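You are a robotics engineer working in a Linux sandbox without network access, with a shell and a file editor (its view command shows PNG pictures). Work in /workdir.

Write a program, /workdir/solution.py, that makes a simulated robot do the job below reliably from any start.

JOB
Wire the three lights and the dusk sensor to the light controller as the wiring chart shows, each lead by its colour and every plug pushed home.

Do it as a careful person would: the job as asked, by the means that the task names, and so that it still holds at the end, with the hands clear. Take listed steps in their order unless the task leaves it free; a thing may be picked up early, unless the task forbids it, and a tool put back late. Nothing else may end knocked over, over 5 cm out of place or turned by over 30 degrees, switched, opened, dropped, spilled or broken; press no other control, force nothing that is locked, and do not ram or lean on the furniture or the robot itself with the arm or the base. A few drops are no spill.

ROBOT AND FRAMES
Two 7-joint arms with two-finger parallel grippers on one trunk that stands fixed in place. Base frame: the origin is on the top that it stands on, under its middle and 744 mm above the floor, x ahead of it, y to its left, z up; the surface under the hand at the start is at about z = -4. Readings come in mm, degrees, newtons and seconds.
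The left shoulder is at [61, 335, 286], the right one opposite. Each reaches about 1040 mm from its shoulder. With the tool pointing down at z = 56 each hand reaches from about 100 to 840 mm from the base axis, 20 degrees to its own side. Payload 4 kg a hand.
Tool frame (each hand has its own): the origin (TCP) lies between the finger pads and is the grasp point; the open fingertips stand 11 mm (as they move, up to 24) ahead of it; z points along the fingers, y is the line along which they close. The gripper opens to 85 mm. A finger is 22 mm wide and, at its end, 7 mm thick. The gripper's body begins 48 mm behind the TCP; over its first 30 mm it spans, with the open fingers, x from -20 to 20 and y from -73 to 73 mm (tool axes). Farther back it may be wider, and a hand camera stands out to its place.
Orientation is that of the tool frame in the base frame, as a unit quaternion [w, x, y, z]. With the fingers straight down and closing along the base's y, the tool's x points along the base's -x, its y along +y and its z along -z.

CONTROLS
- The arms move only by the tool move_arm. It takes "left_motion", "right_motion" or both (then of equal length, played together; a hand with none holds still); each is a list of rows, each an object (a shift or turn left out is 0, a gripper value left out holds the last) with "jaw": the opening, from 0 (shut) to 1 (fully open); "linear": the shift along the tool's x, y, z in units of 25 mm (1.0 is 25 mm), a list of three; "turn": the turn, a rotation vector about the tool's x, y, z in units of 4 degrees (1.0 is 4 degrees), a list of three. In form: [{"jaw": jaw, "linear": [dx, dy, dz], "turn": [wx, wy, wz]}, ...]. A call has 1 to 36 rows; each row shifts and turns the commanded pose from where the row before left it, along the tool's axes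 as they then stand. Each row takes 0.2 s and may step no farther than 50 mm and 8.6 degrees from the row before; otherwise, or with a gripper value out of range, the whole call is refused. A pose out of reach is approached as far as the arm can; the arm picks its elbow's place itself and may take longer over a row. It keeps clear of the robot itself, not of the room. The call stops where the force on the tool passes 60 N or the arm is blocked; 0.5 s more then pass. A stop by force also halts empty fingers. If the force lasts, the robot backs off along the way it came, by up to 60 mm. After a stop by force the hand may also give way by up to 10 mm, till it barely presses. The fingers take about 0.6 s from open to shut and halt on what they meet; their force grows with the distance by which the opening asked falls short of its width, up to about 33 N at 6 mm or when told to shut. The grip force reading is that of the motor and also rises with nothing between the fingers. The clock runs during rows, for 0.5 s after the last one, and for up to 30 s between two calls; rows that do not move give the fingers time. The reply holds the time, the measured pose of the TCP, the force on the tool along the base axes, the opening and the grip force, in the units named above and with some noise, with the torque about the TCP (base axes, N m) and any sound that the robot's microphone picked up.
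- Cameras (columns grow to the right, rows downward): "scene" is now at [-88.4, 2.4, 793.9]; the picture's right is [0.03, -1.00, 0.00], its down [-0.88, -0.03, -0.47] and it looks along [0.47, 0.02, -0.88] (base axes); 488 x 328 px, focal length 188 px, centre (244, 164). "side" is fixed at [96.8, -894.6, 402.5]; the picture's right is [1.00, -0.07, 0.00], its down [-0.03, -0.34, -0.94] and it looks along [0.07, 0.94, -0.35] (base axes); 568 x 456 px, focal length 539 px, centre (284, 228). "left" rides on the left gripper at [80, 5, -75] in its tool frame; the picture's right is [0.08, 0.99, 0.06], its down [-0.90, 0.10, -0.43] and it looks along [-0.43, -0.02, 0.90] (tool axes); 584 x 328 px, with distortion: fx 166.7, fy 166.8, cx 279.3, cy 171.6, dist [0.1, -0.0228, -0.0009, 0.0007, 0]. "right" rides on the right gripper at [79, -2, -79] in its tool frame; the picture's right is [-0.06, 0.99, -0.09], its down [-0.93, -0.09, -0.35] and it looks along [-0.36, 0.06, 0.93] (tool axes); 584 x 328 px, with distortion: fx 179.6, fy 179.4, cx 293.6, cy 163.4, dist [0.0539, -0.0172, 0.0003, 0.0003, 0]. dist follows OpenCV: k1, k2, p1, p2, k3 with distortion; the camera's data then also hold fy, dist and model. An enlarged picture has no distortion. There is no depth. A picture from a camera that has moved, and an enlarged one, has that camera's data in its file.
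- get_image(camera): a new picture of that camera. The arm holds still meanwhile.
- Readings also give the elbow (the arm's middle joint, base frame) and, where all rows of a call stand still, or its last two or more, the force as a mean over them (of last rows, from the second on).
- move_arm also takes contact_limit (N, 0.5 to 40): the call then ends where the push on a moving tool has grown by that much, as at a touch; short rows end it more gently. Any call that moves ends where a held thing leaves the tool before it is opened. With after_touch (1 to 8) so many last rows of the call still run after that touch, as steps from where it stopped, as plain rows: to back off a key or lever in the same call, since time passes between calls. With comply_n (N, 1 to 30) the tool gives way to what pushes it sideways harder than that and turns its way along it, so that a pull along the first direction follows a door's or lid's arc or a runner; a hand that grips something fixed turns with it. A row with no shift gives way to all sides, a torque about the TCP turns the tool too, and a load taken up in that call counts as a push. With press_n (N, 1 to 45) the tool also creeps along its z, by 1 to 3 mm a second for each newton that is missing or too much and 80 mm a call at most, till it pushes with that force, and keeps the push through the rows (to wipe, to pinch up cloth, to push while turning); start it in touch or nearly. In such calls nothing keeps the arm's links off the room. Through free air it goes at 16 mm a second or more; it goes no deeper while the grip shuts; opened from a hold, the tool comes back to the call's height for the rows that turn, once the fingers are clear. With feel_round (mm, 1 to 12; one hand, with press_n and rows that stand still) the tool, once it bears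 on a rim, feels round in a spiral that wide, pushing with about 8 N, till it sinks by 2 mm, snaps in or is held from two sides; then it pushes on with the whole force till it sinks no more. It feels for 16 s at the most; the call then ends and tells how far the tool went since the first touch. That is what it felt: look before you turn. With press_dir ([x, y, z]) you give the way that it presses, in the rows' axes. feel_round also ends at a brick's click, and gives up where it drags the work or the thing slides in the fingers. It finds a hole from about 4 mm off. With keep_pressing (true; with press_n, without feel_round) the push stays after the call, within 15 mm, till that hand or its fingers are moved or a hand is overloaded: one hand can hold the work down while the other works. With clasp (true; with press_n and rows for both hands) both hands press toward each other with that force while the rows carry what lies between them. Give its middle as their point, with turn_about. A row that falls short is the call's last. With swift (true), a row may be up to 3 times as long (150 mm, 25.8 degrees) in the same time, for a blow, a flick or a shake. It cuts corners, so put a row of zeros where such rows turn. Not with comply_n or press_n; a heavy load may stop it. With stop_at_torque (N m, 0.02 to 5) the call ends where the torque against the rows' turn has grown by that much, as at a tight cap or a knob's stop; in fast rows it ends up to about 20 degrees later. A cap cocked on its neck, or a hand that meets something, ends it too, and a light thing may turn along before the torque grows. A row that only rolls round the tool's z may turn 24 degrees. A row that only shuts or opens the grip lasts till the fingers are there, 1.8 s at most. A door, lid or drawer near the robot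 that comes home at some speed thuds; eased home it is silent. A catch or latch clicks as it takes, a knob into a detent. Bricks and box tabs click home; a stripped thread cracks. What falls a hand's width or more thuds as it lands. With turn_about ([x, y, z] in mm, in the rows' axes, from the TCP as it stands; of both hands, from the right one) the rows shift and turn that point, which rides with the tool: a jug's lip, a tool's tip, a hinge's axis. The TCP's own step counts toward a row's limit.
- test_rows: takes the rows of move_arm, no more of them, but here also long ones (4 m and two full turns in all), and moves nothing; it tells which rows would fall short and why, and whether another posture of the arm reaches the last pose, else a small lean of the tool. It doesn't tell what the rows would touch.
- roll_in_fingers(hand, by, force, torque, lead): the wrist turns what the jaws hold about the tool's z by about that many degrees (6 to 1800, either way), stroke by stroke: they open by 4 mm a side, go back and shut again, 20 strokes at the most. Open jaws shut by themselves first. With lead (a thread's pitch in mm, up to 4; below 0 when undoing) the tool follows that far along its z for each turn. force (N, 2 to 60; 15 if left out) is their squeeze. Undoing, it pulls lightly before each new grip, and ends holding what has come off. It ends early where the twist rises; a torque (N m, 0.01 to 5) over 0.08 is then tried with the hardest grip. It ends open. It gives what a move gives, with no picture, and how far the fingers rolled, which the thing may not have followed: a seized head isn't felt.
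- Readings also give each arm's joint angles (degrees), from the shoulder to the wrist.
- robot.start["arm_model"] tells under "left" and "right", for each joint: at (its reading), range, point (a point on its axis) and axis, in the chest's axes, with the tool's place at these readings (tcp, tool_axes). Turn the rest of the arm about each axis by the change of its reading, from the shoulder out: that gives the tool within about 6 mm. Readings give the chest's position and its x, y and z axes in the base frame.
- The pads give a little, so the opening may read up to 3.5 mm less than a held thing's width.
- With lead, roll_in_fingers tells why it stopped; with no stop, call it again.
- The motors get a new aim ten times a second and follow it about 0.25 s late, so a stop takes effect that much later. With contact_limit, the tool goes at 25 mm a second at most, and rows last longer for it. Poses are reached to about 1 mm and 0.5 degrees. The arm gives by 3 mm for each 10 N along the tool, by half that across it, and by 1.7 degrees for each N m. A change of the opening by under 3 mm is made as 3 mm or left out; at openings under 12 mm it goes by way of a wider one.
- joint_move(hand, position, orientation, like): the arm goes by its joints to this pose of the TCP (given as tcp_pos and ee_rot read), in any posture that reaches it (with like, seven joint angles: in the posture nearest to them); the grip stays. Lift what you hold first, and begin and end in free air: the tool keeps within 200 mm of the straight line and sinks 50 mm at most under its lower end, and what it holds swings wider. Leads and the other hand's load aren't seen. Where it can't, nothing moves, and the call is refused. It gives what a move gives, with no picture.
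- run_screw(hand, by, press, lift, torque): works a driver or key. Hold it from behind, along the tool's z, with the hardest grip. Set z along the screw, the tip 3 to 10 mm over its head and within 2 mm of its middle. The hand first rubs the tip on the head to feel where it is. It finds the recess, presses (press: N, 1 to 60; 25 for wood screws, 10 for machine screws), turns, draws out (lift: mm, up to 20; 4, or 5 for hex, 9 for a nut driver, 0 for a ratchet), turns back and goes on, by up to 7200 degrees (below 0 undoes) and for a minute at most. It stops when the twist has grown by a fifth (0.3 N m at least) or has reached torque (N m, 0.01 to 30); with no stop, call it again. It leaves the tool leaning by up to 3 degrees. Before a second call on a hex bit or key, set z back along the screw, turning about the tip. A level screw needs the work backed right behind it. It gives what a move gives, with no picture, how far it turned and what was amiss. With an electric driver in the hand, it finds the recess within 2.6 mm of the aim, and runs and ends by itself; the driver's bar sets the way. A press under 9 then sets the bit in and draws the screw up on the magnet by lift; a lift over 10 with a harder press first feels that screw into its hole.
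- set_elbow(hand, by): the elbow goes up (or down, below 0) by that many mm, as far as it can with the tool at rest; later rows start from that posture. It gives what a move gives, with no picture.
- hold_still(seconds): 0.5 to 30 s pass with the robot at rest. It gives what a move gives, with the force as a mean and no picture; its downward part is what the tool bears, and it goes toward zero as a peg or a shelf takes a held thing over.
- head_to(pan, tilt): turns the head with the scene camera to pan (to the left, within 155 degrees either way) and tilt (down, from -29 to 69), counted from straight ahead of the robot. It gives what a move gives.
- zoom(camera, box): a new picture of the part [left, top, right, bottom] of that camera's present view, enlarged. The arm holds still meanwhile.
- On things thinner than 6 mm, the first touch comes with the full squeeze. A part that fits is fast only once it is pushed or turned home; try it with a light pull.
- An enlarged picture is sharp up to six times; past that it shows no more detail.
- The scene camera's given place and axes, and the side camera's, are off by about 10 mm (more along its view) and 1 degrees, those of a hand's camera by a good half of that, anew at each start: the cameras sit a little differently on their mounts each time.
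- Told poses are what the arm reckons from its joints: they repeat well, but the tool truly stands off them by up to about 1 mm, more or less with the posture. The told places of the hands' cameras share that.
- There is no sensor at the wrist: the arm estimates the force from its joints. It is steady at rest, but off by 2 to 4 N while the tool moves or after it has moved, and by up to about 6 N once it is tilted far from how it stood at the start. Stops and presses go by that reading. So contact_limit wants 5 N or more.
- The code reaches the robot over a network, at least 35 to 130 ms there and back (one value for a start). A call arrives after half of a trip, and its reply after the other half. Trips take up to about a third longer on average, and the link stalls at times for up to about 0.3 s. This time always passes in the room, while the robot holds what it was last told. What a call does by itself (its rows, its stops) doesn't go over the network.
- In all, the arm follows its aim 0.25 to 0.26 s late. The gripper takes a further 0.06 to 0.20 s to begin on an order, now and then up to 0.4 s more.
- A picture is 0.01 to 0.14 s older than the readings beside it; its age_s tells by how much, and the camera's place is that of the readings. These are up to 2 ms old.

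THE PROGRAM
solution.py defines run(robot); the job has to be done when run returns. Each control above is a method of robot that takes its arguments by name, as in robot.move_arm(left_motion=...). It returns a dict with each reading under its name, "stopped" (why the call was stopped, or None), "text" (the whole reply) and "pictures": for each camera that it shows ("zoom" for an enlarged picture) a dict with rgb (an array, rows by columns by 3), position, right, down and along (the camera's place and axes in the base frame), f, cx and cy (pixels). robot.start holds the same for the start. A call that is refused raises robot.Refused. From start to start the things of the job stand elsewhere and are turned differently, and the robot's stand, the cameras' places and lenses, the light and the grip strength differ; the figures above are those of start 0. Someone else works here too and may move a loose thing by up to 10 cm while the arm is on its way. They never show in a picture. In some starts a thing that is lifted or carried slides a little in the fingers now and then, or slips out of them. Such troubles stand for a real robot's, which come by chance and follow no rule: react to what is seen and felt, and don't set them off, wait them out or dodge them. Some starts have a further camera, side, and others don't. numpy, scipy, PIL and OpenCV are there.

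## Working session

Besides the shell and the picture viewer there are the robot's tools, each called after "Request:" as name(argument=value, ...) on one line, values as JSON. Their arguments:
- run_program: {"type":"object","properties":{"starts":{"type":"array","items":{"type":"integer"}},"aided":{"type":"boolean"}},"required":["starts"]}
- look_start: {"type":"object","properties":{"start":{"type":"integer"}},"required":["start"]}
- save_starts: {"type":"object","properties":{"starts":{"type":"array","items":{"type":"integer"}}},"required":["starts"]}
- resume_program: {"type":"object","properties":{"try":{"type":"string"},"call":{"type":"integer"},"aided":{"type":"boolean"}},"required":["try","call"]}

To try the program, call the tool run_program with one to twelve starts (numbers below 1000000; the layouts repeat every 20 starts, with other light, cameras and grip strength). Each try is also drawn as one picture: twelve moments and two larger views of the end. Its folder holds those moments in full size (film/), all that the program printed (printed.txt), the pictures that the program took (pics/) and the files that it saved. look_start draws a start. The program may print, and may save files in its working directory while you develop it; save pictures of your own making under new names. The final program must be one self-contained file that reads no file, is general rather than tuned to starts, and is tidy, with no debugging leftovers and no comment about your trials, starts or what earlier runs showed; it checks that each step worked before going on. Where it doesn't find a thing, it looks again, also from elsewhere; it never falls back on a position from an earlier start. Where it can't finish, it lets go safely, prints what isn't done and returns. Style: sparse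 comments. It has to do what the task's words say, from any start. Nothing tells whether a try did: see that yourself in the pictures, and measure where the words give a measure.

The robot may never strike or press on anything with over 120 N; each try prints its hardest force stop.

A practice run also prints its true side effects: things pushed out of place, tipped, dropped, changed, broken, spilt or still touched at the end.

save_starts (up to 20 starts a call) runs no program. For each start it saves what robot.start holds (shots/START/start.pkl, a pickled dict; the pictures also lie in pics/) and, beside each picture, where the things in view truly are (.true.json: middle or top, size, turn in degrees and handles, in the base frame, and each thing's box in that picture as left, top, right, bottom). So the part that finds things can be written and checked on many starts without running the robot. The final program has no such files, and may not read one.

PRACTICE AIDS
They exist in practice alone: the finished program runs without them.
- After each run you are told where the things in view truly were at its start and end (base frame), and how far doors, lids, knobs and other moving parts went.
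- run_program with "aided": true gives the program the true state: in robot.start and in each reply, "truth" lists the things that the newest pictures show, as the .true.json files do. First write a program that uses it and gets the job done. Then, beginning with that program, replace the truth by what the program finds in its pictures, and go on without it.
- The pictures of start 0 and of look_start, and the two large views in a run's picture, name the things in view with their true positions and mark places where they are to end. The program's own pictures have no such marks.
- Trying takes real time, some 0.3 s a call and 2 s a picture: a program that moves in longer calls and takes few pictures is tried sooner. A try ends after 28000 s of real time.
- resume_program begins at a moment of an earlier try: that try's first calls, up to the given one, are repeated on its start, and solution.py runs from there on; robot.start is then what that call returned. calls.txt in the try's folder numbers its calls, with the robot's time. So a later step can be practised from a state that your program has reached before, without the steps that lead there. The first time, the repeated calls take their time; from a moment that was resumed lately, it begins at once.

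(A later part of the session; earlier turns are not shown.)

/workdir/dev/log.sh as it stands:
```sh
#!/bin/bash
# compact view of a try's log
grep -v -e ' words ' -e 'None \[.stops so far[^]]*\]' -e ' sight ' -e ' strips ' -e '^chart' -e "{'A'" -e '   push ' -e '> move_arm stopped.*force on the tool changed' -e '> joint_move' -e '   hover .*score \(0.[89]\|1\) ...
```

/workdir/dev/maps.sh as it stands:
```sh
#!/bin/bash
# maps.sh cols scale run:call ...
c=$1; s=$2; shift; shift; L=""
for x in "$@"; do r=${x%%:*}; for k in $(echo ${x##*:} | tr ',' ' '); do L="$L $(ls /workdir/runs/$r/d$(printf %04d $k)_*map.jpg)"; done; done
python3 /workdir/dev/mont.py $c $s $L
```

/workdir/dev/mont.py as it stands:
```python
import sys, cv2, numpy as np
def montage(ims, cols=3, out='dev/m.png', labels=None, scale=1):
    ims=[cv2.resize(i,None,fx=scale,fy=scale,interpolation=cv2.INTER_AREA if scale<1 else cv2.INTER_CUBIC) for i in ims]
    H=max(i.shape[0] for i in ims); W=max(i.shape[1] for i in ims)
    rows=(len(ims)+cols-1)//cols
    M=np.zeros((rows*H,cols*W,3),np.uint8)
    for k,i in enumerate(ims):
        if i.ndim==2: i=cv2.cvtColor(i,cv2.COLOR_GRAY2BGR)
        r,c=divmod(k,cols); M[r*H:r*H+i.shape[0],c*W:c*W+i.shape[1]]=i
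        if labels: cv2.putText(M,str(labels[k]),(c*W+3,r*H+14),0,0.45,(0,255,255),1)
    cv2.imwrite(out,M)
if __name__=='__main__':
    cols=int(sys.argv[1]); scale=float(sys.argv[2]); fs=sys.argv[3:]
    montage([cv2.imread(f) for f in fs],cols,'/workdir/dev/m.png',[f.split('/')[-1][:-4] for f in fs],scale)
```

```bash
cd /workdir && bash dev/maps.sh 2 0.6 031_start377:2175,2379 && cp dev/m.png dev/m1.png; ls runs/031_start377/film; bash dev/log.sh 031_start377 130 | grep -v -e brace -e snag -e stray -e clear | head -120 | cut -c1-110
```

```text
00_0s.png
01_71s.png
02_171s.png
03_340s.png
04_664s.png
05_918s.png
06_1430s.png
07_1953s.png
08_2540s.png
09_2973s.png
10_3469s.png
11_3938s.png
the left hand finds no place to look from
[93] cord grip 0.8 [-1.2 -0.6 0.3] 1.74
[236] try blue POST plug l t20 l0 r25 c69 n21 h87
[295] try blue B plug l t30 l0 r-5 c61 n16 h107
[354] pads STEP 126
[364] cord grip 0.0 [-0.6 -1.1 -0.2] 3.64
the red cord was not gripped well
[428] beside 2 0.0
a cord lies over the red plug
[453] beside 2 0.0
a cord lies over the red plug
[513] try red STEP plug l t25F l-8 r38 c164 n11 h84
[530] hole 0.01 [-0 -2.4 -1.8]
[610] cord grip 0.0 [-0.9 0.1 -1.1] 3.64
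the red cord was not gripped well
[643] cord grip 0.8 [-0.9 -0.4 -0.4] 1.44
[712] pads SPOT 88
[799] try white SPOT plug l t15F l-0 r-45 c130 n11 h74
[817] held white score 0.74 fill 0.43 w 15.39 [0.4 -0.3 -0.4] [-2.4 -0.4 -1.7] true None
[817] hole 0.01 [0 -3 2.8]
[831] > move_arm  the arm was blocked
[831] pushed 26.12 short 3.57 snap 0 off [-0.3 0.5] strength 36.26
[835] > move_arm None ["left hand out of reach, approached as far as the arm can: row 2 (row 2: the arm would 
[836] > move_arm None ["left hand out of reach, approached as far as the arm can: row 1 (row 1: the arm would 
[837] > move_arm None ["left hand out of reach, approached as far as the arm can: row 1 (row 1: the arm would 
[838] > move_arm None ["left hand out of reach, approached as far as the arm can: row 1 (row 1: the arm would 
[839] > move_arm None ["left hand out of reach, approached as far as the arm can: row 1 (row 1: the arm would 
[840] > move_arm None ["left hand out of reach, approached as far as the arm can: row 1 (row 1: the arm would 
the left hand was stopped:  touch
[875] hover white score 0.79 fill 1.0 w 15.91 [-2.4 0.8 0 ] [11.6 2.7 -0.1] true None
[967] try white SPOT plug l t10F l-0 r-40 c149 n11 h98
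the left hand was stopped:  touch
[1076] try white SPOT plug l t10F l-0 r-35 c119 n13 h143
[1101] held white score 0.63 fill 0.1 w 16.08 [-1 0.3 0.4] [-1.2 0.4 0.2] true None
[1115] > move_arm  the arm was blocked
[1115] pushed 33.23 short 5.58 snap 0 off [2.1 2.8] strength 35.6
[1120] > move_arm None ["left hand out of reach, approached as far as the arm can: row 2 (row 2: the arm would
[1121] ease left off [4.3 0.1 -0.8] 0.16 F [-2.1 2.3 -0.2] q [45.8 82.4 -78.8 88.6 117.3 64 -147 ] plan None
[1131] held white score 0.51 fill 0.13 w 16.05 [0 0.2 -0 ] [-1 0.2 0.3] true None
[1134] > move_arm  it sank and bears again, or is held from two sides
[1145] > move_arm  the arm was blocked
[1145] pushed 32.04 short 5.84 snap 0 off [2.2 1.7] strength 46.72
[1150] > move_arm None ["left hand out of reach, approached as far as the arm can: row 2 (row 2: the arm would
[1151] > move_arm None ["left hand out of reach, approached as far as the arm can: row 1 (row 1: the arm would
[1152] > move_arm None ["left hand out of reach, approached as far as the arm can: row 1 (row 1: the arm would
[1153] > move_arm None ["left hand out of reach, approached as far as the arm can: row 1 (row 1: the arm would
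[1154] > move_arm None ["left hand out of reach, approached as far as the arm can: row 1 (row 1: the arm would
the left hand was stopped:  touch
[1194] try red A plug l t20 l0 r-15 c56 n15 h94
[1220] > move_arm None ["left hand out of reach, approached as far as the arm can: row 3 (row 3: the arm would
[1220] ease left off [0.4 0.8 6.3] 2.67 F [-1.9 2.1 -0.2] q [121 45.2 46.2 139.3 -165.3 22.3 -112.4] plan None
[1221] hole 0.43 [0 0.6 0.3]
[1222] ease left off [0.4 0 6.5] 2.62 F [-0.2 1 -1.2] q [115.2 39.1 35.4 124.4 -154.4 -10.4 -116.1] plan None
[1233] pushed 48.75 short 3.72 snap 0 off [-0.2 6.1] strength 72.49
[1237] ease left off [0.8 0.4 6.3] 2.62 F [-2.1 0 -1.4] q [115 40.2 34.9 124.3 -153.6 -9.5 -117.5] plan None
[1238] hole 0.48 [0 0.6 0.6]
[1239] ease left off [0.5 0.7 6.6] 2.48 F [-0.6 0.1 -1.7] q [115.9 39.1 36 124.9 -153.2 -9.9 -117.6] plan None
[1241] > move_arm None ['the left tool went since the first touch: [0.0, 0.0, -0.2]', 'stops so far: 3']
[1248] pushed 46.74 short 3.64 snap 0 off [0.5 5.6] strength 64.9
[1253] ease left off [4.7 -0.1 0.2] 0.27 F [-0.9 0.3 1.1] q [117.4 42.5 37.7 126.3 -138 -4.9 -135.8] plan None
[1255] ease left off [4.7 -0.4 -0.1] 0.35 F [-0.9 0.1 -1.1] q [117.1 41.2 37.5 126.6 -137.7 -5.7 -135.3] plan 
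[1257] > move_arm  it sank and bears again, or is held from two sides
[1291] try white SPOT plug l t10F l-0 r-35 c140 n13 h117
[1311] > move_arm None ["left hand out of reach, approached as far as the arm can: row 2 (row 2: the arm would
[1311] ease left off [2.6 13.9 17.2] 6.88 F [-0.8 0.8 -1.6] q [86 49.7 4.4 89.7 45.2 11 -129.5] plan None
the left hand is held back
[1424] try yellow SENSOR plug r t25F l-0 r40 c194 n27 h405
[1470] hole 0.03 [-0 2.1 1.9]
[1540] try yellow C plug l t5 l0 r-10 c75 n14 h86
the left hand was stopped:  touch
[1642] cord grip 0.0 [0.4 1.3 0 ] 3.04
the white cord was not gripped well
[1676] cord grip 0.0 [-1 0.8 -0.4] 3.64
the white cord was not gripped well
[1737] try white SPOT plug l t5F l8 r-48 c189 n11 h78
[1740] hover white score 0.76 fill 0.8 w 15.4 [-1.5 -0.2 -1.1] [0.5 5.5 -1.4] true None
a cord lies over the white plug
[1762] pads SPOT 61
[1799] try white SPOT plug l t5F l-8 r-17 c207 n22 h146
[1830] held white score 0.34 fill 0.23 w 15.61 [-1.3 0.3 3 ] [-0.9 0.4 -0.4] true None
[1840] pushed 25.93 short 9.34 snap 0 off [-0.9 0.6] strength 46.23
[1844] held white score 0.58 fill 0.13 w 15.51 [0 0.4 0 ] [-0.5 0 -0.6] true None
[1847] > move_arm  it sank and bears again, or is held from two sides
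[1857] > move_arm  the arm was blocked
[1857] pushed 30.32 short 6.67 snap 0 off [2.2 4.9] strength 46.45
[1862] held white score 0.53 fill 0.03 w 15.56 [-0.2 0.2 0.3] [-0.9 0.2 -0.3] true None
[1865] > move_arm  it sank and bears again, or is held from two sides
[1875] > move_arm  the arm was blocked
[1875] pushed 30.96 short 6.49 snap 0 off [2.4 5.5] strength 46.45
the white plug does not go into SPOT
[1927] cord grip 0.8 [0.9 0.6 -0.7] 2.54
[1955] try white SPOT plug l t10F l-0 r-40 c157 n11 h97
[1977] held white score 0.6 fill 0.27 w 15.55 [0.5 0.4 -0.4] [-0.8 1.8 -0.2] true None
[2047] try white D plug l t15 l0 r-5 c107 n15 h122
[2125] cord grip 0.8 [0.2 -0.4 -0.3] 1.44
the left hand was stopped:  touch
[2134] shake [160.3 -128.7 100.4] [1.5 -3.7 -6.4]
[2137] shake [160.6 -131.9 104.9] [1.4 -4 -6.4]
[2140] shake [161.1 -132.5 108.8] [0.9 -4.9 -5.5]
the yellow cord is not where it was
[2217] cord grip 0.0 [-0.6 0 -1.1] 1.44
the yellow cord was not gripped well
the yellow cord is not where it was
the yellow cord is not where it was
the yellow cord is not where it was
the yellow cord is not where it was
the yellow cord is not where it was
a lead may still lie against the robot
```

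View /workdir/dev/m1.png

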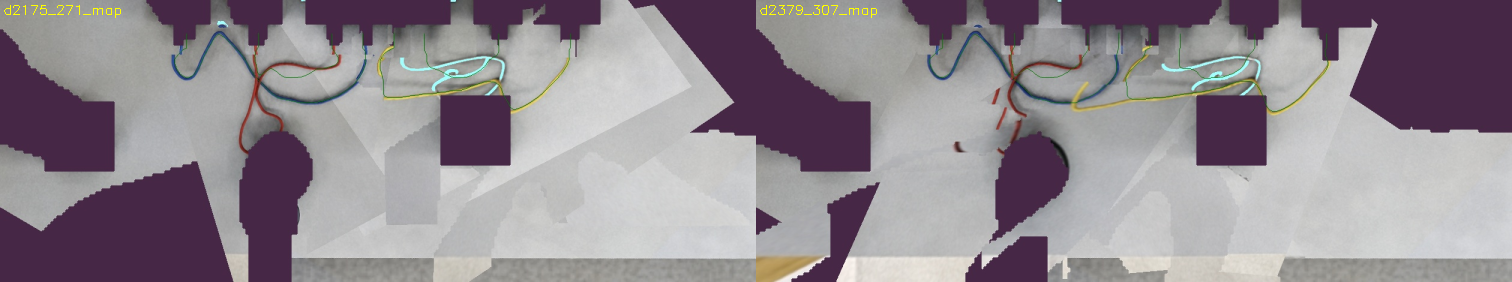

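```bash
cd /workdir && cat src/e_leads.py
```

```text
# ---------------------------------------------------------------- plugs and cords

@dataclass
class Plug:
    """A plug's body, twice as long as wide; the columns of turn are the pin's direction, left and up."""
    colour: str
    middle: np.ndarray
    turn: np.ndarray
    width: float
    score: float = 0

    @property
    def pose(self):
        return self.middle, self.turn

    @property
    def pin(self):
        return self.turn[:, 0]

    @property
    def tail(self):
        return self.middle - 1.7 * self.width * self.pin

    def varied(self, x):
        """Middles, turns and widths for rows of shifts, turns and growth."""
        return (self.middle + x[..., :3] @ self.turn.T, self.turn @ Rotation.from_rotvec(x[..., 3:6], degrees=True).as_matrix(),
                self.width + x[..., 6])

    def at(self, points):
        return self.middle + self.width * np.asarray(points) @ self.turn.T


def body_outline(eyes):
    """Points, normals and weights along the body's outline, in plug widths, for eyes in the plug's frame."""
    rounding = 0.16
    half = np.array([1, 0.5, 0.5]) - rounding
    sides = np.array([s for s in itertools.product((-1, 0, 1), repeat=3) if s.count(0) == 1]).repeat(4, 0)
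    edges = (sides == 0) * half
    points = sides * half + edges * np.tile([-0.9, -0.3, 0.3, 0.9], 12)[:, None]
    across = np.cross(edges, unit(points - eyes[:, None]))
    normals = unit(across) * np.sign((across * points).sum(-1, keepdims=True))
    weights = ((sides * eyes[:, None] > half).sum(-1) == 1) * np.sqrt(length(across))
    return points + rounding * normals, normals, weights


def boot_outline(eyes):
    """The same for the black boot behind the body."""
    side = unit(np.cross(X, eyes))
    frames = np.stack([np.broadcast_to(X, side.shape), side, np.cross(side, X)], 1)
    flank = [(x, s * r, 0, 0, s, 0) for x, r in [(-1.12, 0.3), (-1.3, 0.27), (-1.48, 0.23)] for s in (-1, 1)]
    collar = [(-1, 0.325 * y, 0.325 * z, 0.7, 0.7 * y, 0.7 * z) for y, z in [(-0.6, 0.8), (0, 1), (0.6, 0.8)]]
    table = np.array(flank + collar + [(-1.6, 0, 0.14, -1.3, 0, 0)] * 2)
    return table[:, :3] @ frames, table[:, 3:] @ frames, np.ones((len(eyes), len(table)))


def likeness(rgb, colour):
    """Grows by about one across a clear edge into a thing of that colour."""
    if colour == 'black':
        return -2.5 * np.log(rgb.max(-1) + 15)
    if colour == 'white':
        return 7 * np.log(rgb.min(-1) + 15)
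    return 4 * tint(rgb, colour)


def outline_scores(view, colour, middles, turns, widths, reach):
    """How clearly the picture shows a plug's edges in each of many poses, from 0 to 1."""
    back = np.swapaxes(turns, 1, 2)
    eyes = apply(back, view.position - middles) / widths[:, None]
    scores = 0
    for outline, shade, share in [(body_outline, colour, 0.65), (boot_outline, 'black', 0.35)]:
        points, normals, weights = outline(eyes)
        inside, outside = (likeness(view.sample(middles[:, None] + (points * widths[:, None, None] + step * normals) @ back), shade)
                           for step in (-reach, reach))
        contrast = np.maximum(np.tanh(inside - outside), -0.2)
        scores = scores + share * (contrast * weights).sum(1) / weights.sum(1)
    return scores


def filling(view, plug):
    """The share of a plug's body that shows its colour."""
    offsets = list(itertools.product(np.linspace(-0.4, 0.8, 5), (-0.3, 0, 0.3), (0, 0.3)))
    rgb = view.sample(plug.at([offsets]))
    if plug.colour != 'white':
        return np.mean(tint(rgb, plug.colour) > 0.25)
    return np.mean((np.ptp(rgb, axis=-1) < 0.2 * rgb.max(-1)) & (rgb.min(-1) > 0.6 * rgb.min(-1).max()))


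def fit_plug(view, guess, doubt, reaches=(2.5, 1.5, 0.8)):
    """Fits a plug's outline; doubt is given for its shifts, its turns and its width."""
    random, doubt = np.random.default_rng(0), np.array(doubt) + 1e-6
    x = random.normal(0, 1, (400, 7))
    for reach in np.repeat(reaches, 3):
        best = x[np.argsort(0.01 * (x * x).sum(1) - outline_scores(view, guess.colour, *guess.varied(x * doubt), reach))[:25]]
        x = random.multivariate_normal(best.mean(0), 1.3 * np.cov(best.T) + 0.002 * np.eye(7), 200)
    x = best.mean(0) * doubt
    return Plug(guess.colour, *guess.varied(x), outline_scores(view, guess.colour, *guess.varied(x[None]), 1.5)[0])


def nearest_edges(view, plug, reach):
    """Points of a plug's outline, and the pixel, direction and clearness of the edge that is seen next to each."""
    eye = (view.position - plug.middle) @ plug.turn / plug.width
    steps, parts = np.arange(-reach, reach, 0.05)[:, None] / plug.width, []
    for outline, shade in [(body_outline, plug.colour), (boot_outline, 'black')]:
        points, normals, weights = outline(eye[None])
        points, normals = points[weights > 0], normals[weights > 0]
        profiles = view.sample(plug.at(points[:, None] + steps * normals[:, None])) @ CHANNELS[shade]
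        drops = np.maximum(-ndimage.gaussian_filter1d(profiles, 3, order=1, mode='nearest'), 0)
        edges, beyond = (view.project(plug.at(points + (steps[drops.argmax(1)] + out) * normals)) for out in (0, 0.1))
        parts.append((points, edges, unit(beyond - edges), np.tanh(drops.max(1) / 5)))
    return map(np.concatenate, zip(*parts))


def measure_plug(view, guess, doubt):
    """Fits a plug in a close view, and then draws the outline onto the edges."""
    plug, x = fit_plug(view, guess, 2 * np.array(doubt)), np.zeros(7)
    blurred = 0.3 * view.focal[0] / length(plug.middle - view.position)

    def misses(x):
        pixels = view.project(Plug(guess.colour, *guess.varied(x * doubt)).at(points))
        return np.append(clearness * ((pixels - edges) * outward).sum(1) / blurred, x)

    for reach in (2, 1.5, 1, 0.7):
        points, edges, outward, clearness = nearest_edges(view, plug, reach)
        x = least_squares(misses, x, loss='soft_l1').x
        plug = Plug(guess.colour, *guess.varied(x * doubt), plug.score)
    return plug


def cord_mask(rgb, colour):
    if colour == 'white':
        pale = blur(rgb.min(-1), 0.9)
        table = cv2.resize(cv2.medianBlur(np.minimum(pale, 255).astype('u1')[::3, ::3], 21), pale.shape[::-1])
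        mask = (pale > 1.09 * cv2.morphologyEx(pale, cv2.MORPH_OPEN, disc(11))) & (pale > table + 0.16 * (225. - table))
    else:
        mask = tint(blur(rgb, 0.7), colour) > 0.38
    _, labels, stats, _ = cv2.connectedComponentsWithStats(mask.astype('u1'))
    return mask & (stats[:, 4] > (70 if colour == 'white' else 30))[labels]


def black_spots(rgb, valid):
    light = blur(rgb.max(-1), 1.5) + 1
    shade = light / cv2.morphologyEx(light, cv2.MORPH_CLOSE, np.ones((19, 19)))
    spots = (shade == cv2.erode(shade, np.ones((13, 13)))) & (shade < 0.5) & valid
    return np.argwhere(spots)[np.argsort(shade[spots])[:30], ::-1]


def plug_at(spot, views, width):
    """The loose plug whose boot shows as a black spot on the table, or None; its cord may prop it up on its nose."""
    view, fits = min(views, key=lambda view: np.abs(view.project(spot) / view.size - 0.5).max()), []
    for pitch, height in [(0, 5.5), (22, 18), (42, 29)]:
        turns = spin(Z, np.arange(0, 720, 10)) @ spin(Y, pitch)
        middles = view.on_plane(view.project(spot), spot + height * Z) + turns[:, :, 0] * np.repeat([1.25, 1.45], 36)[:, None] * width
        scores = np.array([outline_scores(view, colour, middles, turns, np.full(72, width), 3) for colour in COLOURS])
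        shade, k = np.unravel_index(scores.argmax(), scores.shape)
        plug = Plug(COLOURS[shade], middles[k], turns[k], width, scores.max())
        for least in (0.42, 0.55):
            if plug.score > least and all(worth < 0.85 for worth, _ in fits):
                plug = fit_plug(view, plug, (2, 2, 2, 18, 8, 6, 0.2) if pitch else (2, 2, 0, 0, 0, 6, 0.6), (2.2, 1.3))
                dbg_found(plug, view, pitch)
                fits += [(plug.score - 0.14 * (pitch > 0), plug)] * bool(filling(view, plug) > 0.65 and view.shows(plug.middle))
                plug = replace(plug, turn=spin(Z, 180) @ plug.turn)
    worth, plug = max(fits, key=lambda fit: fit[0], default=(0, None))
    return plug if plug and worth > (0.72 if plug.colour == 'white' else 0.6) else None


class TableMap:
    """Part of the table as if seen from straight above, a millimetre to the pixel."""

    def __init__(self, frame, ahead, behind, aside):
        self.frame = Frame(frame.at(ahead, aside, 3), frame.inward)
        self.rgb = np.zeros((ahead + behind, 2 * aside, 3), 'f4')
        self.seen = np.zeros(self.rgb.shape[:2], bool)
        self.cords, self.plugs = {}, []

    def place(self, pixels):
        return self.frame.at(-pixels[..., 1], -pixels[..., 0])

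    def pixel(self, points):
        return np.clip(-self.frame.local(points)[..., 1::-1], 0, np.array(self.seen.shape[::-1]) - 1).round().astype(int)

    def read(self, image, points):
        pixels = self.pixel(points)
        return image[pixels[..., 1], pixels[..., 0]]

    def points(self, step):
        rows, columns = self.seen.shape
        return self.place(np.moveaxis(np.mgrid[:rows:step, :columns:step][::-1], 0, -1) + step // 2)

    def add(self, views, blinds, width):
        """Takes in enlarged pictures that were all made from one place."""
        size = self.seen.shape[::-1]
        hidden = cv2.resize(blinds.hides(views[0].position, self.points(5)).astype('f4'), size) > 0.2
        fresh = np.zeros_like(hidden)
        for view in views:
            lens = np.array([[view.focal[0], 0, view.centre[0]], [0, view.focal[1], view.centre[1]], Z])
            warp = lens @ view.axes @ np.column_stack([-self.frame.left, -self.frame.inward, self.frame.origin - view.position])
            flat = cv2.warpPerspective(np.dstack([view.rgb, np.ones(view.rgb.shape[:2], 'f4')]), warp, size,
                                       flags=cv2.INTER_LINEAR | cv2.WARP_INVERSE_MAP)
            ahead = np.add.outer(warp[2, 1] * np.arange(size[1]), warp[2, 0] * np.arange(size[0])) + warp[2, 2] > 0
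            part = (flat[..., 3] > 0.99) & ahead & ~hidden & ~fresh
            self.rgb[part] = flat[part, :3]
            fresh |= part
        if not fresh.any():
            raise Trouble('the table is not in view')
        self.seen |= fresh
        rgb = self.rgb[tuple(ndimage.distance_transform_edt(~fresh, return_distances=False, return_indices=True))]
        self.cords = {colour: np.where(fresh, cord_mask(rgb, colour), self.cords.get(colour, False)) for colour in COLOURS}
        found = self.plugs + [plug for boot in self.place(black_spots(rgb, fresh)) if (plug := plug_at(boot, views, width))]
        self.plugs = []
        for plug in sorted(found, key=lambda plug: -plug.score):
            if all(length(plug.middle - other.middle) > 13 for other in self.plugs):
                self.plugs.append(plug)

    def distance(self, colours, points):
        """How far points are from the leads of these colours."""
        bare = ~np.any([self.cords[colour] for colour in colours], 0)
        return self.read(cv2.distanceTransform(bare.astype('u1'), cv2.DIST_L2, 3), points)

    def elbow_room(self, colour, points):
        return self.distance(set(COLOURS) - {colour}, points)

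    def underpasses(self, colour, run, others):
        """Where along a run one of the other cords lies on top and breaks it in two."""
        cord = self.cords[colour]
        nearest = tuple(ndimage.distance_transform_edt(~cord, return_distances=False, return_indices=True))
        breaks = np.flatnonzero(np.diff(self.read(ndimage.label(cord)[0][nearest], run)))
        return breaks[self.distance(others, run[breaks]) < 5] if others else breaks[:0]

    def trace(self, colour, posts, start=None, end=None):
        """The likeliest run of a cord between the posts; an end that is not given is where it was last seen."""
        cell = 3
        on = cv2.dilate(self.cords[colour].astype('u1'), disc(3))[::cell, ::cell] > 0
        unseen = ~self.seen[::cell, ::cell]
        if on.sum() < 20:
            raise Trouble(f'the {colour} cord is not in view')
        if start is None:
            start = self.trace(colour, posts, self.place(cell * blobs(on, 1)[0][0]))[-1]
        solid = length((self.points(cell)[..., None, :] - posts)[..., :2]).min(-1) < 48
        toll, worth = (np.select([solid, on, unseen], values[:3], values[3]).ravel() for values in [(99, 1, 5, 30), (-9, 1, -0.4, -3)])
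        index = np.arange(on.size).reshape(on.shape)
        a = np.tile(index[:-1, 1:-1].ravel(), 4)
        b = a + np.repeat([1, on.shape[1], on.shape[1] - 1, on.shape[1] + 1], len(a) // 4)
        graph = coo_matrix(((toll[a] + toll[b]) * np.repeat([1, 1.41], len(a) // 2), (a, b)), (on.size,) * 2)
        first = index[tuple(self.pixel(start)[::-1] // cell)]
        before = dijkstra(graph, directed=False, indices=first, return_predecessors=True)[1]
        if end is None:
            jump, worth = np.where(before < 0, first, before), np.where(before < 0, 0, worth)
            for _ in range(10):
                worth, jump = worth + worth[jump], jump[jump]
        last = worth.argmax() if end is None else index[tuple(self.pixel(end)[::-1] // cell)]
        cells = np.column_stack(np.unravel_index(way_back(before, last)[::-1], on.shape))
        return self.place(ndimage.gaussian_filter1d(cell * cells[:, ::-1].astype(float), 2, axis=0, mode='nearest'))
```

```bash
cd /workdir && cat src/g_arm.py
```

```text
# ---------------------------------------------------------------- moving and looking

def pose_between(start, end, share):
    turn = Rotation.from_matrix(start[1].T @ end[1]).as_rotvec()
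    return start[0] + share * (end[0] - start[0]), start[1] @ Rotation.from_rotvec(share * turn).as_matrix()


def angle_between(R0, R1):
    return np.degrees(Rotation.from_matrix(R0.T @ R1).magnitude())


def joint_line(start, end):
    return np.linspace(start, end, 3 + int(np.abs(end - start).max() / 1.5))


class Rig:
    """The robot, its latest readings and what is known of the room."""

    def __init__(self, robot):
        self.robot, self.state = robot, robot.start
        self.errors = {camera: np.zeros(6) for camera in CAMERAS}
        self.head = View.of('scene', robot.start['pictures']['scene'])
        self.arms = {hand: Arm(self, hand) for hand in HANDS}
        self.posts = np.array([arm.foot for arm in self.arms.values()] + [np.zeros(3)])
        self.stand = robot_stand(self.posts[:2])
        self.room = self.stand
        self.table = -4.0
        self.heard = ''

    def call(self, control, **arguments):
        try:
            reply = getattr(self.robot, control)(**arguments)
        except self.robot.Refused as refusal:
            raise Refusal(f'{control} was refused: {refusal}') from None
        if 'left_tcp_pos' in reply:
            self.state = reply
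        self.heard += ''.join(line for line in reply['text'].splitlines() if 'heard' in line)
        dbg_call(control, arguments, reply)
        return reply

    def space(self, *hands):
        """The room with the named arms standing in it."""
        return self.room.plus(*[self.arms[hand].balls() for hand in hands])

    def hand_clearance(self, p, R, gap, space):
        balls = hand_balls(p, R, gap)
        bulky = balls[..., 3] > 10
        return np.minimum(space.clearance(balls), np.where(bulky, balls[..., 2] - balls[..., 3] - self.table - 12, 99).min(-1))

    def true(self, view):
        return view.corrected(self.errors[view.camera])

    def eye(self, camera):
        """The camera as it stands now, without a new picture."""
        return self.true(self.arms[camera].camera.moved(*self.arms[camera].pose) if camera in HANDS else self.head)

    def enlarge(self, camera, middle, times):
        size = self.eye(camera).size
        half = size / np.clip(times, 1.1, 6) / 2
        middle = np.clip(middle, half, size - half)
        reply = self.call('zoom', camera=camera, box=np.append(middle - half, middle + half).round(2).tolist())
        return View.of(camera, reply['pictures']['zoom'])

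    def look(self, camera, points):
        """A picture, with the camera's data as told, that is enlarged to just hold the points."""
        eye = self.eye(camera)
        pixels = eye.project(points)
        return self.enlarge(camera, (pixels.min(0) + pixels.max(0)) / 2, (eye.size / np.ptp(pixels, axis=0)).min())

    def tiles(self, camera, pixels, times):
        """Overlapping enlarged pictures that cover the pixels."""
        size = self.eye(camera).size
        step = 0.85 * size / times
        pixels = pixels[((pixels > 0) & (pixels < size)).all(1)]
        views = []
        while len(pixels):
            band = pixels[pixels[:, 1] <= pixels[:, 1].min() + step[1]]
            corner = band.min(0)
            views.append(self.enlarge(camera, corner + step / 2, times))
            pixels = pixels[(pixels > corner + step).any(1)]
        return views

    def turn_head(self, target):
        ray = unit(target - self.head.position)
        self.call('head_to', pan=float(heading(ray)), tilt=float(min(np.degrees(np.arcsin(-ray[2])), 68.5)))
        self.head = View.of('scene', self.call('get_image', camera='scene')['pictures']['scene'])


class Arm:
    """Plans and makes one arm's moves."""

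    def __init__(self, rig, hand):
        self.rig, self.hand = rig, hand
        self.other = HANDS[1 - HANDS.index(hand)]
        self.kin = Kinematics(rig.state['arm_model'][hand], np.array(rig.state['chest position']))
        self.foot = self.kin.points[0] * [1, 1, 0]
        self.trail = []
        self.aim = self.pose
        self.camera = View.of(hand, rig.state['pictures'][hand]).moved(*inverse(self.pose))

    def reading(self, name):
        return np.array(self.rig.state[f'{self.hand}_{name}'], float)

    @property
    def q(self):
        return self.reading('joint angles')

    @property
    def gap(self):
        return float(self.reading('finger_gap'))

    @property
    def force(self):
        return self.reading('contact_force')

    @property
    def pose(self):
        return self.reading('tcp_pos'), Rotation.from_quat(np.roll(self.reading('ee_rot'), -1)).as_matrix()

    def balls(self):
        return np.vstack([*link_balls(self.kin.chain(self.q)[0]), hand_balls(*self.pose, self.gap)])

    def blinds(self):
        """What may stand in the way of this hand's camera."""
        p, R = self.pose
        fingers = gripper_balls(self.gap)
        return self.rig.space(self.other).plus(np.column_stack([p + fingers[:, :3] @ R.T, fingers[:, 3] + 4]),
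                                               *link_balls(self.kin.chain(self.q)[0]))

    def link_clearance(self, q, hand, space):
        """The links' distance from obstacles, from the table and from the balls of their own hand."""
        upper, fore = link_balls(self.kin.chain(q)[0])
        links = np.concatenate([upper[..., 3:, :], fore], -2)
        upper, hand = upper[..., None, :], hand[..., None, :, :]
        folded = (length(upper[..., :3] - hand[..., :3]) - upper[..., 3] - hand[..., 3]).min((-2, -1))
        return np.min([space.clearance(links), (links[..., 2] - links[..., 3]).min(-1) - 40, folded - 14], 0)

    def leeway(self, q, space):
        """The room that postures have when they are passed through at speed."""
        hand = hand_balls(*self.kin.pose(q), self.gap)
        height = (hand[..., 2] - hand[..., 3]).min(-1) - self.rig.table - 50
        return np.min([space.clearance(hand), self.link_clearance(q, hand, space), height], 0)

    def strain(self, q):
        """How awkward postures are: near a limit, with a straight wrist, twisted, or with the elbow low."""
        bends = np.abs(np.moveaxis(q, -1, 0))
        excess = [2 * (20 - self.kin.slack(q)), 2 * (22 - bends[5]), 1.5 * (bends[2] - 75), 0.7 * (bends[4] - 110)]
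        return np.maximum(excess, 0).sum(0) + (710 - self.kin.chain(q)[0][..., 3, 2]) ** 2 / 1600

    def strength(self, q, way):
        """The hardest push along a direction that the joints keep up in these postures."""
        points, turns = self.kin.chain(q)
        levers = (apply(turns, self.kin.axes) * np.cross(points[..., 7:, :] - points[..., :7, :], way)).sum(-1)
        return 1000 / (np.abs(levers) / JOINT_TORQUES).max(-1)

    def bracing(self, start, pose, way, force):
        """Postures that swing the elbow round, with the tool at rest, to where the arm can push about this hard."""
        q = self.kin.postures(*pose, 0.25, 8)
        q = np.vstack([start, q[np.abs(q - start).max(1) < 90]])
        free = self.link_clearance(q, hand_balls(*pose, 30), self.rig.space(self.other)) > 12
        jumps = cdist(q, q, 'chebyshev')
        far, before = dijkstra((jumps + 5) * (jumps < 13) * free, indices=0, return_predecessors=True)
        return q[way_back(before, np.argmax(np.minimum(self.strength(q, way), force) - far / 25))[::-1]]

    def thread(self, poses):
        """Cost and postures of the easiest way through close poses without a jump."""
        space = self.rig.space(self.other)
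        cost, ways = np.zeros(1), self.q[None, None]
        for k, pose in enumerate(poses):
            q = self.kin.postures(*pose, 4, 7)
            jump = cdist(q, ways[:, -1], 'chebyshev')
            total = cost + (np.where(jump < 32, jump ** 2 / 150, np.inf) if k else jump / 15)
            q, total = (part[np.isfinite(total.min(1))] for part in (q, total))
            if not len(q) or (room := self.link_clearance(q, hand_balls(*pose, 30), space)).max() <= 4:
                return np.inf, None
            cost = (total.min(1) + 2 * (self.strain(q) + 2 * np.maximum(35 - room, 0)) / len(poses))[room > 4]
            ways = np.concatenate([ways[total.argmin(1)], q[:, None]], 1)[room > 4]
        return cost.min(), ways[cost.argmin(), 1:]

    def above(self, q):
        """Postures that raise the tool step by step from a posture."""
        p, R = self.kin.pose(q)
        steps = [q]
        for rise in (50, 110, 180, 260, 340):
            options = self.kin.postures(p + rise * Z, R)
            if len(options):
                steps.append(options[np.argmin(length(options - steps[-1]) + self.strain(options))])
        return np.array(steps)[1:]

    def route(self, goal, margin):
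        """Postures from here to the goal whose straight joins are free, or None."""
        space, start = self.rig.space(self.other), self.q
        ends = np.array([start, goal])
        tight = self.leeway(ends, space)

        def passable(a, b):
            line = joint_line(a, b)
            wanted = (np.minimum(tight - 4, 12) + 1.5 * cdist(line, ends, 'chebyshev')).min(1)
            return (self.leeway(line, space) > np.minimum(wanted, margin)).all()

        if passable(start, goal):
            return [goal]
        random = np.random.default_rng(0)
        vias = start + random.choice([0, 0.25, 0.5, 0.75, 1], (300, 1)) * (goal - start)
        vias[:, [1, 3]] = random.uniform([-25, 45], [35, 125], (300, 2))
        vias += random.normal(0, 1, vias.shape) * random.uniform(0, 40, (300, 1)) * [1, 0, 1, 0, 1, 1, 1]
        vias = np.vstack([*self.trail[-8:], self.above(start), self.above(goal), vias[self.kin.slack(vias) > 8]])
        nodes = np.vstack([start, goal, vias[self.leeway(vias, space) > margin + 2][:140]])
        places = self.kin.pose(nodes)[0]
        cost = cdist(nodes, nodes, 'chebyshev') + 0.3 * cdist(nodes, nodes) + 0.1 * cdist(places, places) + 20
        sound = set()
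        for _ in range(250):
            path = way_back(dijkstra(cost, indices=1, return_predecessors=True)[1], 0)
            if path[-1] != 1:
                break
            for a, b in zip(path, path[1:]):
                if (a, b) not in sound and not passable(nodes[a], nodes[b]):
                    alike = np.outer(*np.exp(-cdist(nodes[[a, b]], nodes) / 60))
                    cost += 30 * (alike + alike.T)
                    cost[a, b] = cost[b, a] = np.inf
                    break
                sound.add((a, b))
            else:
                return list(nodes[path[1:]])
        return None

    def hop(self, q, pose=None):
        p, R = pose or self.kin.pose(q)
        reply = self.rig.call('joint_move', hand=self.hand, position=p.tolist(), like=q.tolist(),
                              orientation=np.roll(Rotation.from_matrix(R).as_quat(), 1).tolist())
        dbg_hop(self, q, p)
        self.aim = self.pose if reply['stopped'] else (p, R)
        if reply['stopped']:
            raise Trouble(f'the {self.hand} arm was stopped: {reply["stopped"]}')

    def join(self, start, end, pose=None):
        """Goes straight from one posture to another, in pieces that the robot accepts and does not bend."""
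        p = self.kin.pose(joint_line(start, end))[0]
        if len(p) < 13:
            return self.hop(end, pose)
        if length(p - np.linspace(p[0], p[-1], len(p))).max() < 140 and p[:, 2].min() > min(p[0, 2], p[-1, 2]) - 30:
            with suppress(Refusal):
                return self.hop(end, pose)
            dbg('  refused', start, end)
        self.join(start, (start + end) / 2)
        return self.join((start + end) / 2, end, pose)

    def get_clear(self):
        """Slides the hand up and out of a tight place; tells whether something held it back."""
        space, (p, R) = self.rig.space(self.other), self.pose
        steps = 70 * np.vstack([Z, *[spin(Z, np.arange(0, 360, 45)) @ spin(X, slant) @ Z for slant in (35, 65)]])
        room = np.minimum(self.rig.hand_clearance(np.linspace(p + 0 * steps, p + steps, 8), R, self.gap, space), 40)
        for k in np.argsort(-room.mean(0) - steps[:, 2] / 10):
            if room[:, k].min() >= min(room[0, k], 5) and self.kin.spans(p + steps[k], R):
                return bool(self.slide(p + steps[k], R, contact_limit=9))
        return False

    def travel(self, goal, pose=None):
        """Goes through free air to a posture."""
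        if np.abs(goal - self.q).max() < 5 and pose is None:
            return
        for _ in range(2):
            if self.leeway(self.q, self.rig.space(self.other)) < 12:
                self.get_clear()
        way = self.route(goal, 25) or self.route(goal, 10)
        if not way:
            raise Trouble(f'the {self.hand} arm finds no free way')
        stops = [self.q] + way
        self.trail += stops
        for start, end in zip(stops, stops[1:-1]):
            self.join(start, end)
        self.join(stops[-2], goal, pose)

    def park(self):
        """Folds the arm up over its own foot, out of the way and out of the head camera's view."""
        signs = self.kin.signs
        shapes = [(swing, -15 * np.cos(np.radians(twist)), twist, 60, 0, 95, 0)
                  for swing in range(-160, 161, 20) for twist in (-60, 0, 60)]
        q = np.array(shapes) * signs
        q[:, [1, 3, 5]] *= signs[3]
        q[:, 6] = np.clip(self.q[6], -120, 120)
        q = q[self.leeway(q, self.rig.space(self.other)) > 15]
        if not len(q):
            raise Trouble(f'the {self.hand} arm has no room to stand back')
        wanted = self.foot * [1, 1.35, 0] + [230, 0, 0]
        cost = np.abs(q - self.q).max(1) + length((self.kin.pose(q)[0] - wanted)[:, :2]) / 2 + np.abs(q[:, 2]) / 2
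        self.travel(q[cost.argmin()])

    def rows(self, rows, **options):
        reply = self.rig.call('move_arm', **{f'{self.hand}_motion': rows}, **options)
        if reply['stopped'] or 'press_n' in options:
            self.aim = self.pose
        return reply['stopped']

    def slide(self, p, R=None, step=20, **options):
        """Moves the tool in a straight line; tells why it stopped early, if it did."""
        start = self.aim
        end = self.aim = p, start[1] if R is None else R
        count = int(np.clip(np.ceil(max(length(p - start[0]) / step, angle_between(start[1], end[1]) / 6)), 1, 36))
        turn = Rotation.from_matrix(start[1].T @ end[1]).as_rotvec(degrees=True) / count / 4
        shift = (p - start[0]) / count / 25
        return self.rows([{'linear': (shift @ pose_between(start, end, k / count)[1]).tolist(), 'turn': turn.tolist()}
                          for k in range(count)], **options)

    def ease(self, pose):
        """Slides to a pose, ready to stop at a touch."""
        if stopped := self.slide(*pose, contact_limit=13):
            raise Trouble(f'the {self.hand} hand was stopped: {stopped}')
        dbg_ease(self, pose, None)
        if length(self.force) > 17 or length(self.pose[0] - pose[0]) > 12 or angle_between(self.pose[1], pose[1]) > 6:
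            self.aim = self.pose
            raise Trouble(f'the {self.hand} hand is held back')

    def gets_through(self, poses):
        """Whether the arm, picking its own postures, is likely to pass these poses freely."""
        q, space = self.q, self.rig.space(self.other)
        for pose in poses:
            options = self.kin.postures(*pose, 2, -30)
            if not len(options) or length(options - q).min() > 55:
                return False
            q = options[length(options - q).argmin()]
            if self.kin.slack(q) < 8 or self.link_clearance(q, hand_balls(*pose, 30), space) < 25:
                return False
        return True

    def steer(self, posture, ahead):
        """Goes back to the planned posture, with the tool at rest, where that matters for the poses ahead."""
        if 7 < np.abs(self.q - posture).max() < 70 and not self.gets_through(ahead):
            dbg('  resync', self.q, posture)
            with suppress(Refusal):
                self.hop(posture, self.aim)

    def follow(self, poses, postures):
        """Carries what the fingers hold through poses."""
        least = 0.6 * self.gap - 0.8
        for k, (pose, posture) in enumerate(zip(poses, postures)):
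            self.ease(pose)
            if self.gap < least:
                raise Trouble('the lead slipped out of the fingers')
            self.steer(posture, poses[k + 1:])

    def open_to(self, gap):
        if abs(gap - self.gap) > 2:
            self.rows([{'jaw': float(gap / 85)}, {}])

    def view_from(self, points, wanted, facing):
        """Brings the hand's camera near the wanted place, with points of a surface in plain sight."""
        target = points.mean(0)
        space, distance = self.rig.space(self.other), length(wanted - target)
        random = np.random.default_rng(0)
        places = wanted + random.normal(0, distance / 3, (150, 3)) * np.linspace(0, 1, 150)[:, None]
        places = places[(unit(places - target) @ facing > 0.4) & (length(places - target) > 125)]
        sight = unit([-0.14, 0, 1])
        in_tool = np.array([np.cross(Y, sight), Y, sight])
        options = []
        for place in sorted(places, key=lambda place: length(place - wanted)):
            if len(options) > 40:
                break
            if space.hides(place, points).any():
                continue
            ahead = unit(target - place)
            side = unit(np.cross(ahead, [0.01, 0, 1]))
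            turns = spin(ahead, np.arange(0, 360, 30)) @ np.array([np.cross(side, ahead), side, ahead]).T @ in_tool
            for R in turns:
                p = place - R @ self.camera.position
                q = self.kin.postures(p, R, 10, 8) if self.rig.hand_clearance(p, R, self.gap, space) > 15 else []
                if len(q) and len(q := q[(self.leeway(q, space) > 18) & (self.strain(q) < 40)]):
                    cost = (np.abs(q - self.q).max(1) / 2 + 2 * self.strain(q) + 200 * length(place - wanted) / distance
                            - 2 * np.minimum(self.leeway(q, self.rig.stand), 50))
                    options.append((cost.min(), q[cost.argmin()]))
        for _, q in sorted(options, key=lambda option: option[0])[:3]:
            try:
                return self.travel(q)
            except Trouble as trouble:
                print(trouble)
        raise Trouble(f'the {self.hand} hand finds no place to look from')
```

```bash
cd /workdir && grep -h "out of reach" runs/031_start377/log.txt | cut -c1-330 | sed 's/^\[[0-9]* [0-9]*s\]//' | sort | uniq -c | sort -rn | head -5; for s in 297 317 337; do echo == $s; grep -e ' try .* plug [lr]' -e '\] draw ' -e 'pushed.*snap 0' -e '^[a-z]' runs/029_start$s/log.txt | grep -v -e '^chart' -e ' is in ' | sed -e 's/ [0-9]*s\]/]/' -e 's/\. / /g' -e 's/\.\]/]/g' -e 's/  */ /g' -e 's/ swing.*then/ then/' -e 's/ snag.*//' | cut -c1-70 | paste -sd'|' | cut -c1-2500; done
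```

```text
      5    > move_arm None ["left hand out of reach, approached as far as the arm can: row 1 (row 1: the arm would meet the robot's body; short by 4.0 mm and 0.0 degrees)", 'stops so far: 1']
      4    > move_arm None ["left hand out of reach, approached as far as the arm can: row 1 (row 1: the arm would meet the robot's body; short by 3.0 mm and 0.0 degrees)", 'stops so far: 3']
      1    > move_arm None ["left hand out of reach, approached as far as the arm can: row 3 (row 3: the arm would meet the robot's body; short by 6.0 mm and 3.0 degrees)", 'stops so far: 3']
      1    > move_arm None ["left hand out of reach, approached as far as the arm can: row 2 (row 2: the arm would meet the robot's body; short by 9.0 mm and 3.0 degrees)", 'stops so far: 3']
      1    > move_arm None ["left hand out of reach, approached as far as the arm can: row 2 (row 2: the arm would meet the robot's body; short by 4.0 mm and 0.0 degrees)", 'stops so far: 1']
== 297
the left hand finds no place to look from|the left hand finds no place to look from|[108] draw blue B at 554 P [-131 96] > [-94 333] then 300|[159] draw blue B at 226 C [-182 12] > [-84 151] then 37|[195] try blue B plug l t25 l0 r-5 c59 n12 h90|[253] try blue POST plug r t20 l8 r17 c121 n7 h87|a cord lies over the blue plug|[276] draw blue POST at 57 C [-128 362] > [-208 286] then 91|[314] try blue POST plug r t30 l0 r-5 c70 n8 h89|[366] draw red STEP at 185 C [-78 159] > [-127 60] then 91|[404] try red STEP plug r t20 l-8 r-12 c99 n10 h95|[458] draw red A at 0 P [-114 -259] > [-112 -319] then 137|[491] try red A plug l t30 l-8 r-2 c145 n20 h161|[556] draw yellow SENSOR at 386 C [-74 234] > [-155 308] then 300|[556] draw yellow SENSOR at 386 C [-74 234] > [-155 308] then 300|[597] try yellow SENSOR plug r t30F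 l-0 r35 c186 n23 h388|[670] try yellow C plug l t15 l0 r0 c60 n16 h136|[732] draw white SPOT at 557 P [-116 258] > [-294 419] then 184|[770] try white SPOT plug l t15F l-0 r-50 c128 n11 h73|[824] draw white D at 0 P [-226 257] > [-215 316] then 76|[852] try white D plug l t15F l-0 r-15 c105 n16 h173|a lead may still lie against the robot|not done: the leads are not all laid clear of the robot
== 317
the left hand finds no place to look from|the right arm finds no free way|the left hand finds no place to look from|[111] draw blue B at 357 C [-238 -48] > [-132 85] then 300|there is no room for the fingers|[136] draw blue B at 553 P [-131 96] > [-96 333] then 300|[183] draw blue B at 213 C [-183 12] > [-82 148] then 44|[217] try blue B plug l t15 l0 r0 c54 n12 h89|[268] draw blue POST at 383 C [-134 105] > [-82 -57] then 40|[314] draw blue POST at 164 C [-125 108] > [-81 -56] then 59|[351] try blue POST plug l t25 l0 r25 c108 n12 h99|[399] draw red STEP at 134 C [-59 261] > [-229 269] then 37|the red cord was not gripped well|[430] draw red STEP at 260 C [-85 138] > [-105 30] then 112|[463] try red STEP plug l t25F l-8 r23 c129 n11 h90|[514] draw red A at 0 P [-122 -274] > [-121 -334] then 140|[544] try red A plug l t30 l-8 r18 c155 n18 h217|[606] draw yellow SENSOR at 0 P [ -87 -123] > [-111 -68] then 200|[637] draw yellow SENSOR at 0 P [-112 -71] > [-162 -37] then 200|[670] draw yellow SENSOR at 0 P [-172 -61] > [-213 -17] then 200|[705] draw yellow SENSOR at 0 P [-219 -33] > [-112 -6] then 154|[738] try yellow SENSOR plug r t35F l-0 r30 c206 n26 h436|a cord lies over the yellow plug|[759] draw yellow SENSOR at 0 P [-112 -8] > [-171 3] then 141|a cord lies over the yellow plug|[780] draw yellow SENSOR at 419 C [-45 390] > [-143 341] then 126|[828] draw yellow SENSOR at 390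 C [-84 366] > [-144 369] then 123|[874] draw white SPOT at 395 C [-104 102] > [-75 154] then 300|[874] draw white SPOT at 395 C [-104 102] > [-75 154] then 300|[912] draw white SPOT at 165 C [-74 -72] > [-74 -12] then 300|[912] draw white SPOT at 553 P [-124 299] > [-272 382] then 116|[949] try white SPOT plug l t10F l-0 r-35 c157 n11 h80|[1000] draw white D at 0 P [-217 265] > [-191 319] then 76|[1028] try white D plug l t15F l-0 r-25 c89 n18 h121|[1082] try yellow SENSOR plug r t35F l-0 r30 c287 n23 h405|[1148] draw yellow C at 0 P [-132 32] > [-291 -27] then 74|[1180] try yellow C plug l t15 l0 r-15 c80 n11 h88|[1216] pushed 38.63 short -5.34 snap 0 off [-0.1 0.3] strength 55.35|[1238] pushed 48.84 short -0.96 snap 0 off [-0.4 -0.8] strength 58.61|[1257] pushed 48.27 short 1.62 snap 0 off [-0.2 -1 ] strength 58.15|the yellow plug does not go into C|[1280] try yellow C plug l t20 l0 r-5 c38 n7 h89|a cord lies over the yellow plug|[1297] draw yellow C at 65 C [-170 -7] > [-221 -39] then 80|[1328] try yellow C plug l t10 l0 r-5 c62 n8 h89|the yellow cord is not where it was|the yello
== 337
the left hand finds no place to look from|the right arm finds no free way|the left hand finds no place to look from|[107] draw blue B at 548 P [-131 95] > [-97 333] then 300|[156] draw blue B at 180 C [-203 -30] > [-75 82] then 60|[193] try blue B plug l t20 l0 r-5 c60 n12 h89|[245] try blue POST plug r t25 l0 r0 c36 n12 h89|[302] draw red STEP at 220 C [-84 141] > [-118 -26] then 63|[349] try red STEP plug l t20F l-0 r5 c73 n11 h89|[398] draw red A at 0 P [-127 -280] > [ -77 -313] then 300|[398] draw red A at 0 P [-127 -280] > [ -77 -313] then 300|[430] draw red A at 0 P [ -73 -303] > [-133 -311] then 162|[462] try red A plug l t30 l-8 r28 c174 n18 h115|[527] draw yellow SENSOR at 400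 C [-71 249] > [-149 326] then 300|[527] draw yellow SENSOR at 400 C [-71 249] > [-72 359] then 300|[571] try yellow SENSOR plug r t25F l-0 r30 c168 n24 h394|[636] draw yellow C at 0 P [-134 -37] > [-167 13] then 60|[671] try yellow C plug l t10 l0 r0 c85 n18 h102|[727] draw white SPOT at 555 P [-136 254] > [-113 362] then 300|[727] draw white SPOT at 555 P [-136 254] > [-314 415] then 300|[769] try white SPOT plug l t20F l-0 r-55 c130 n11 h73|a cord lies over the white plug|[786] draw white SPOT at 394 C [-232 279] > [-229 339] then 103|[816] try white SPOT plug l t10F l-0 r-30 c113 n12 h102|[850] pushed 32.54 short 8.29 snap 0 off [-0.5 -0.6] strength 45.49|[880] draw white D at 0 P [-222 255] > [-144 332] then 43|[909] try white D plug l t20 l0 r-15 c57 n15 h102|a lead may still lie against the robot|not done: the leads are not all laid clear of the robot
```

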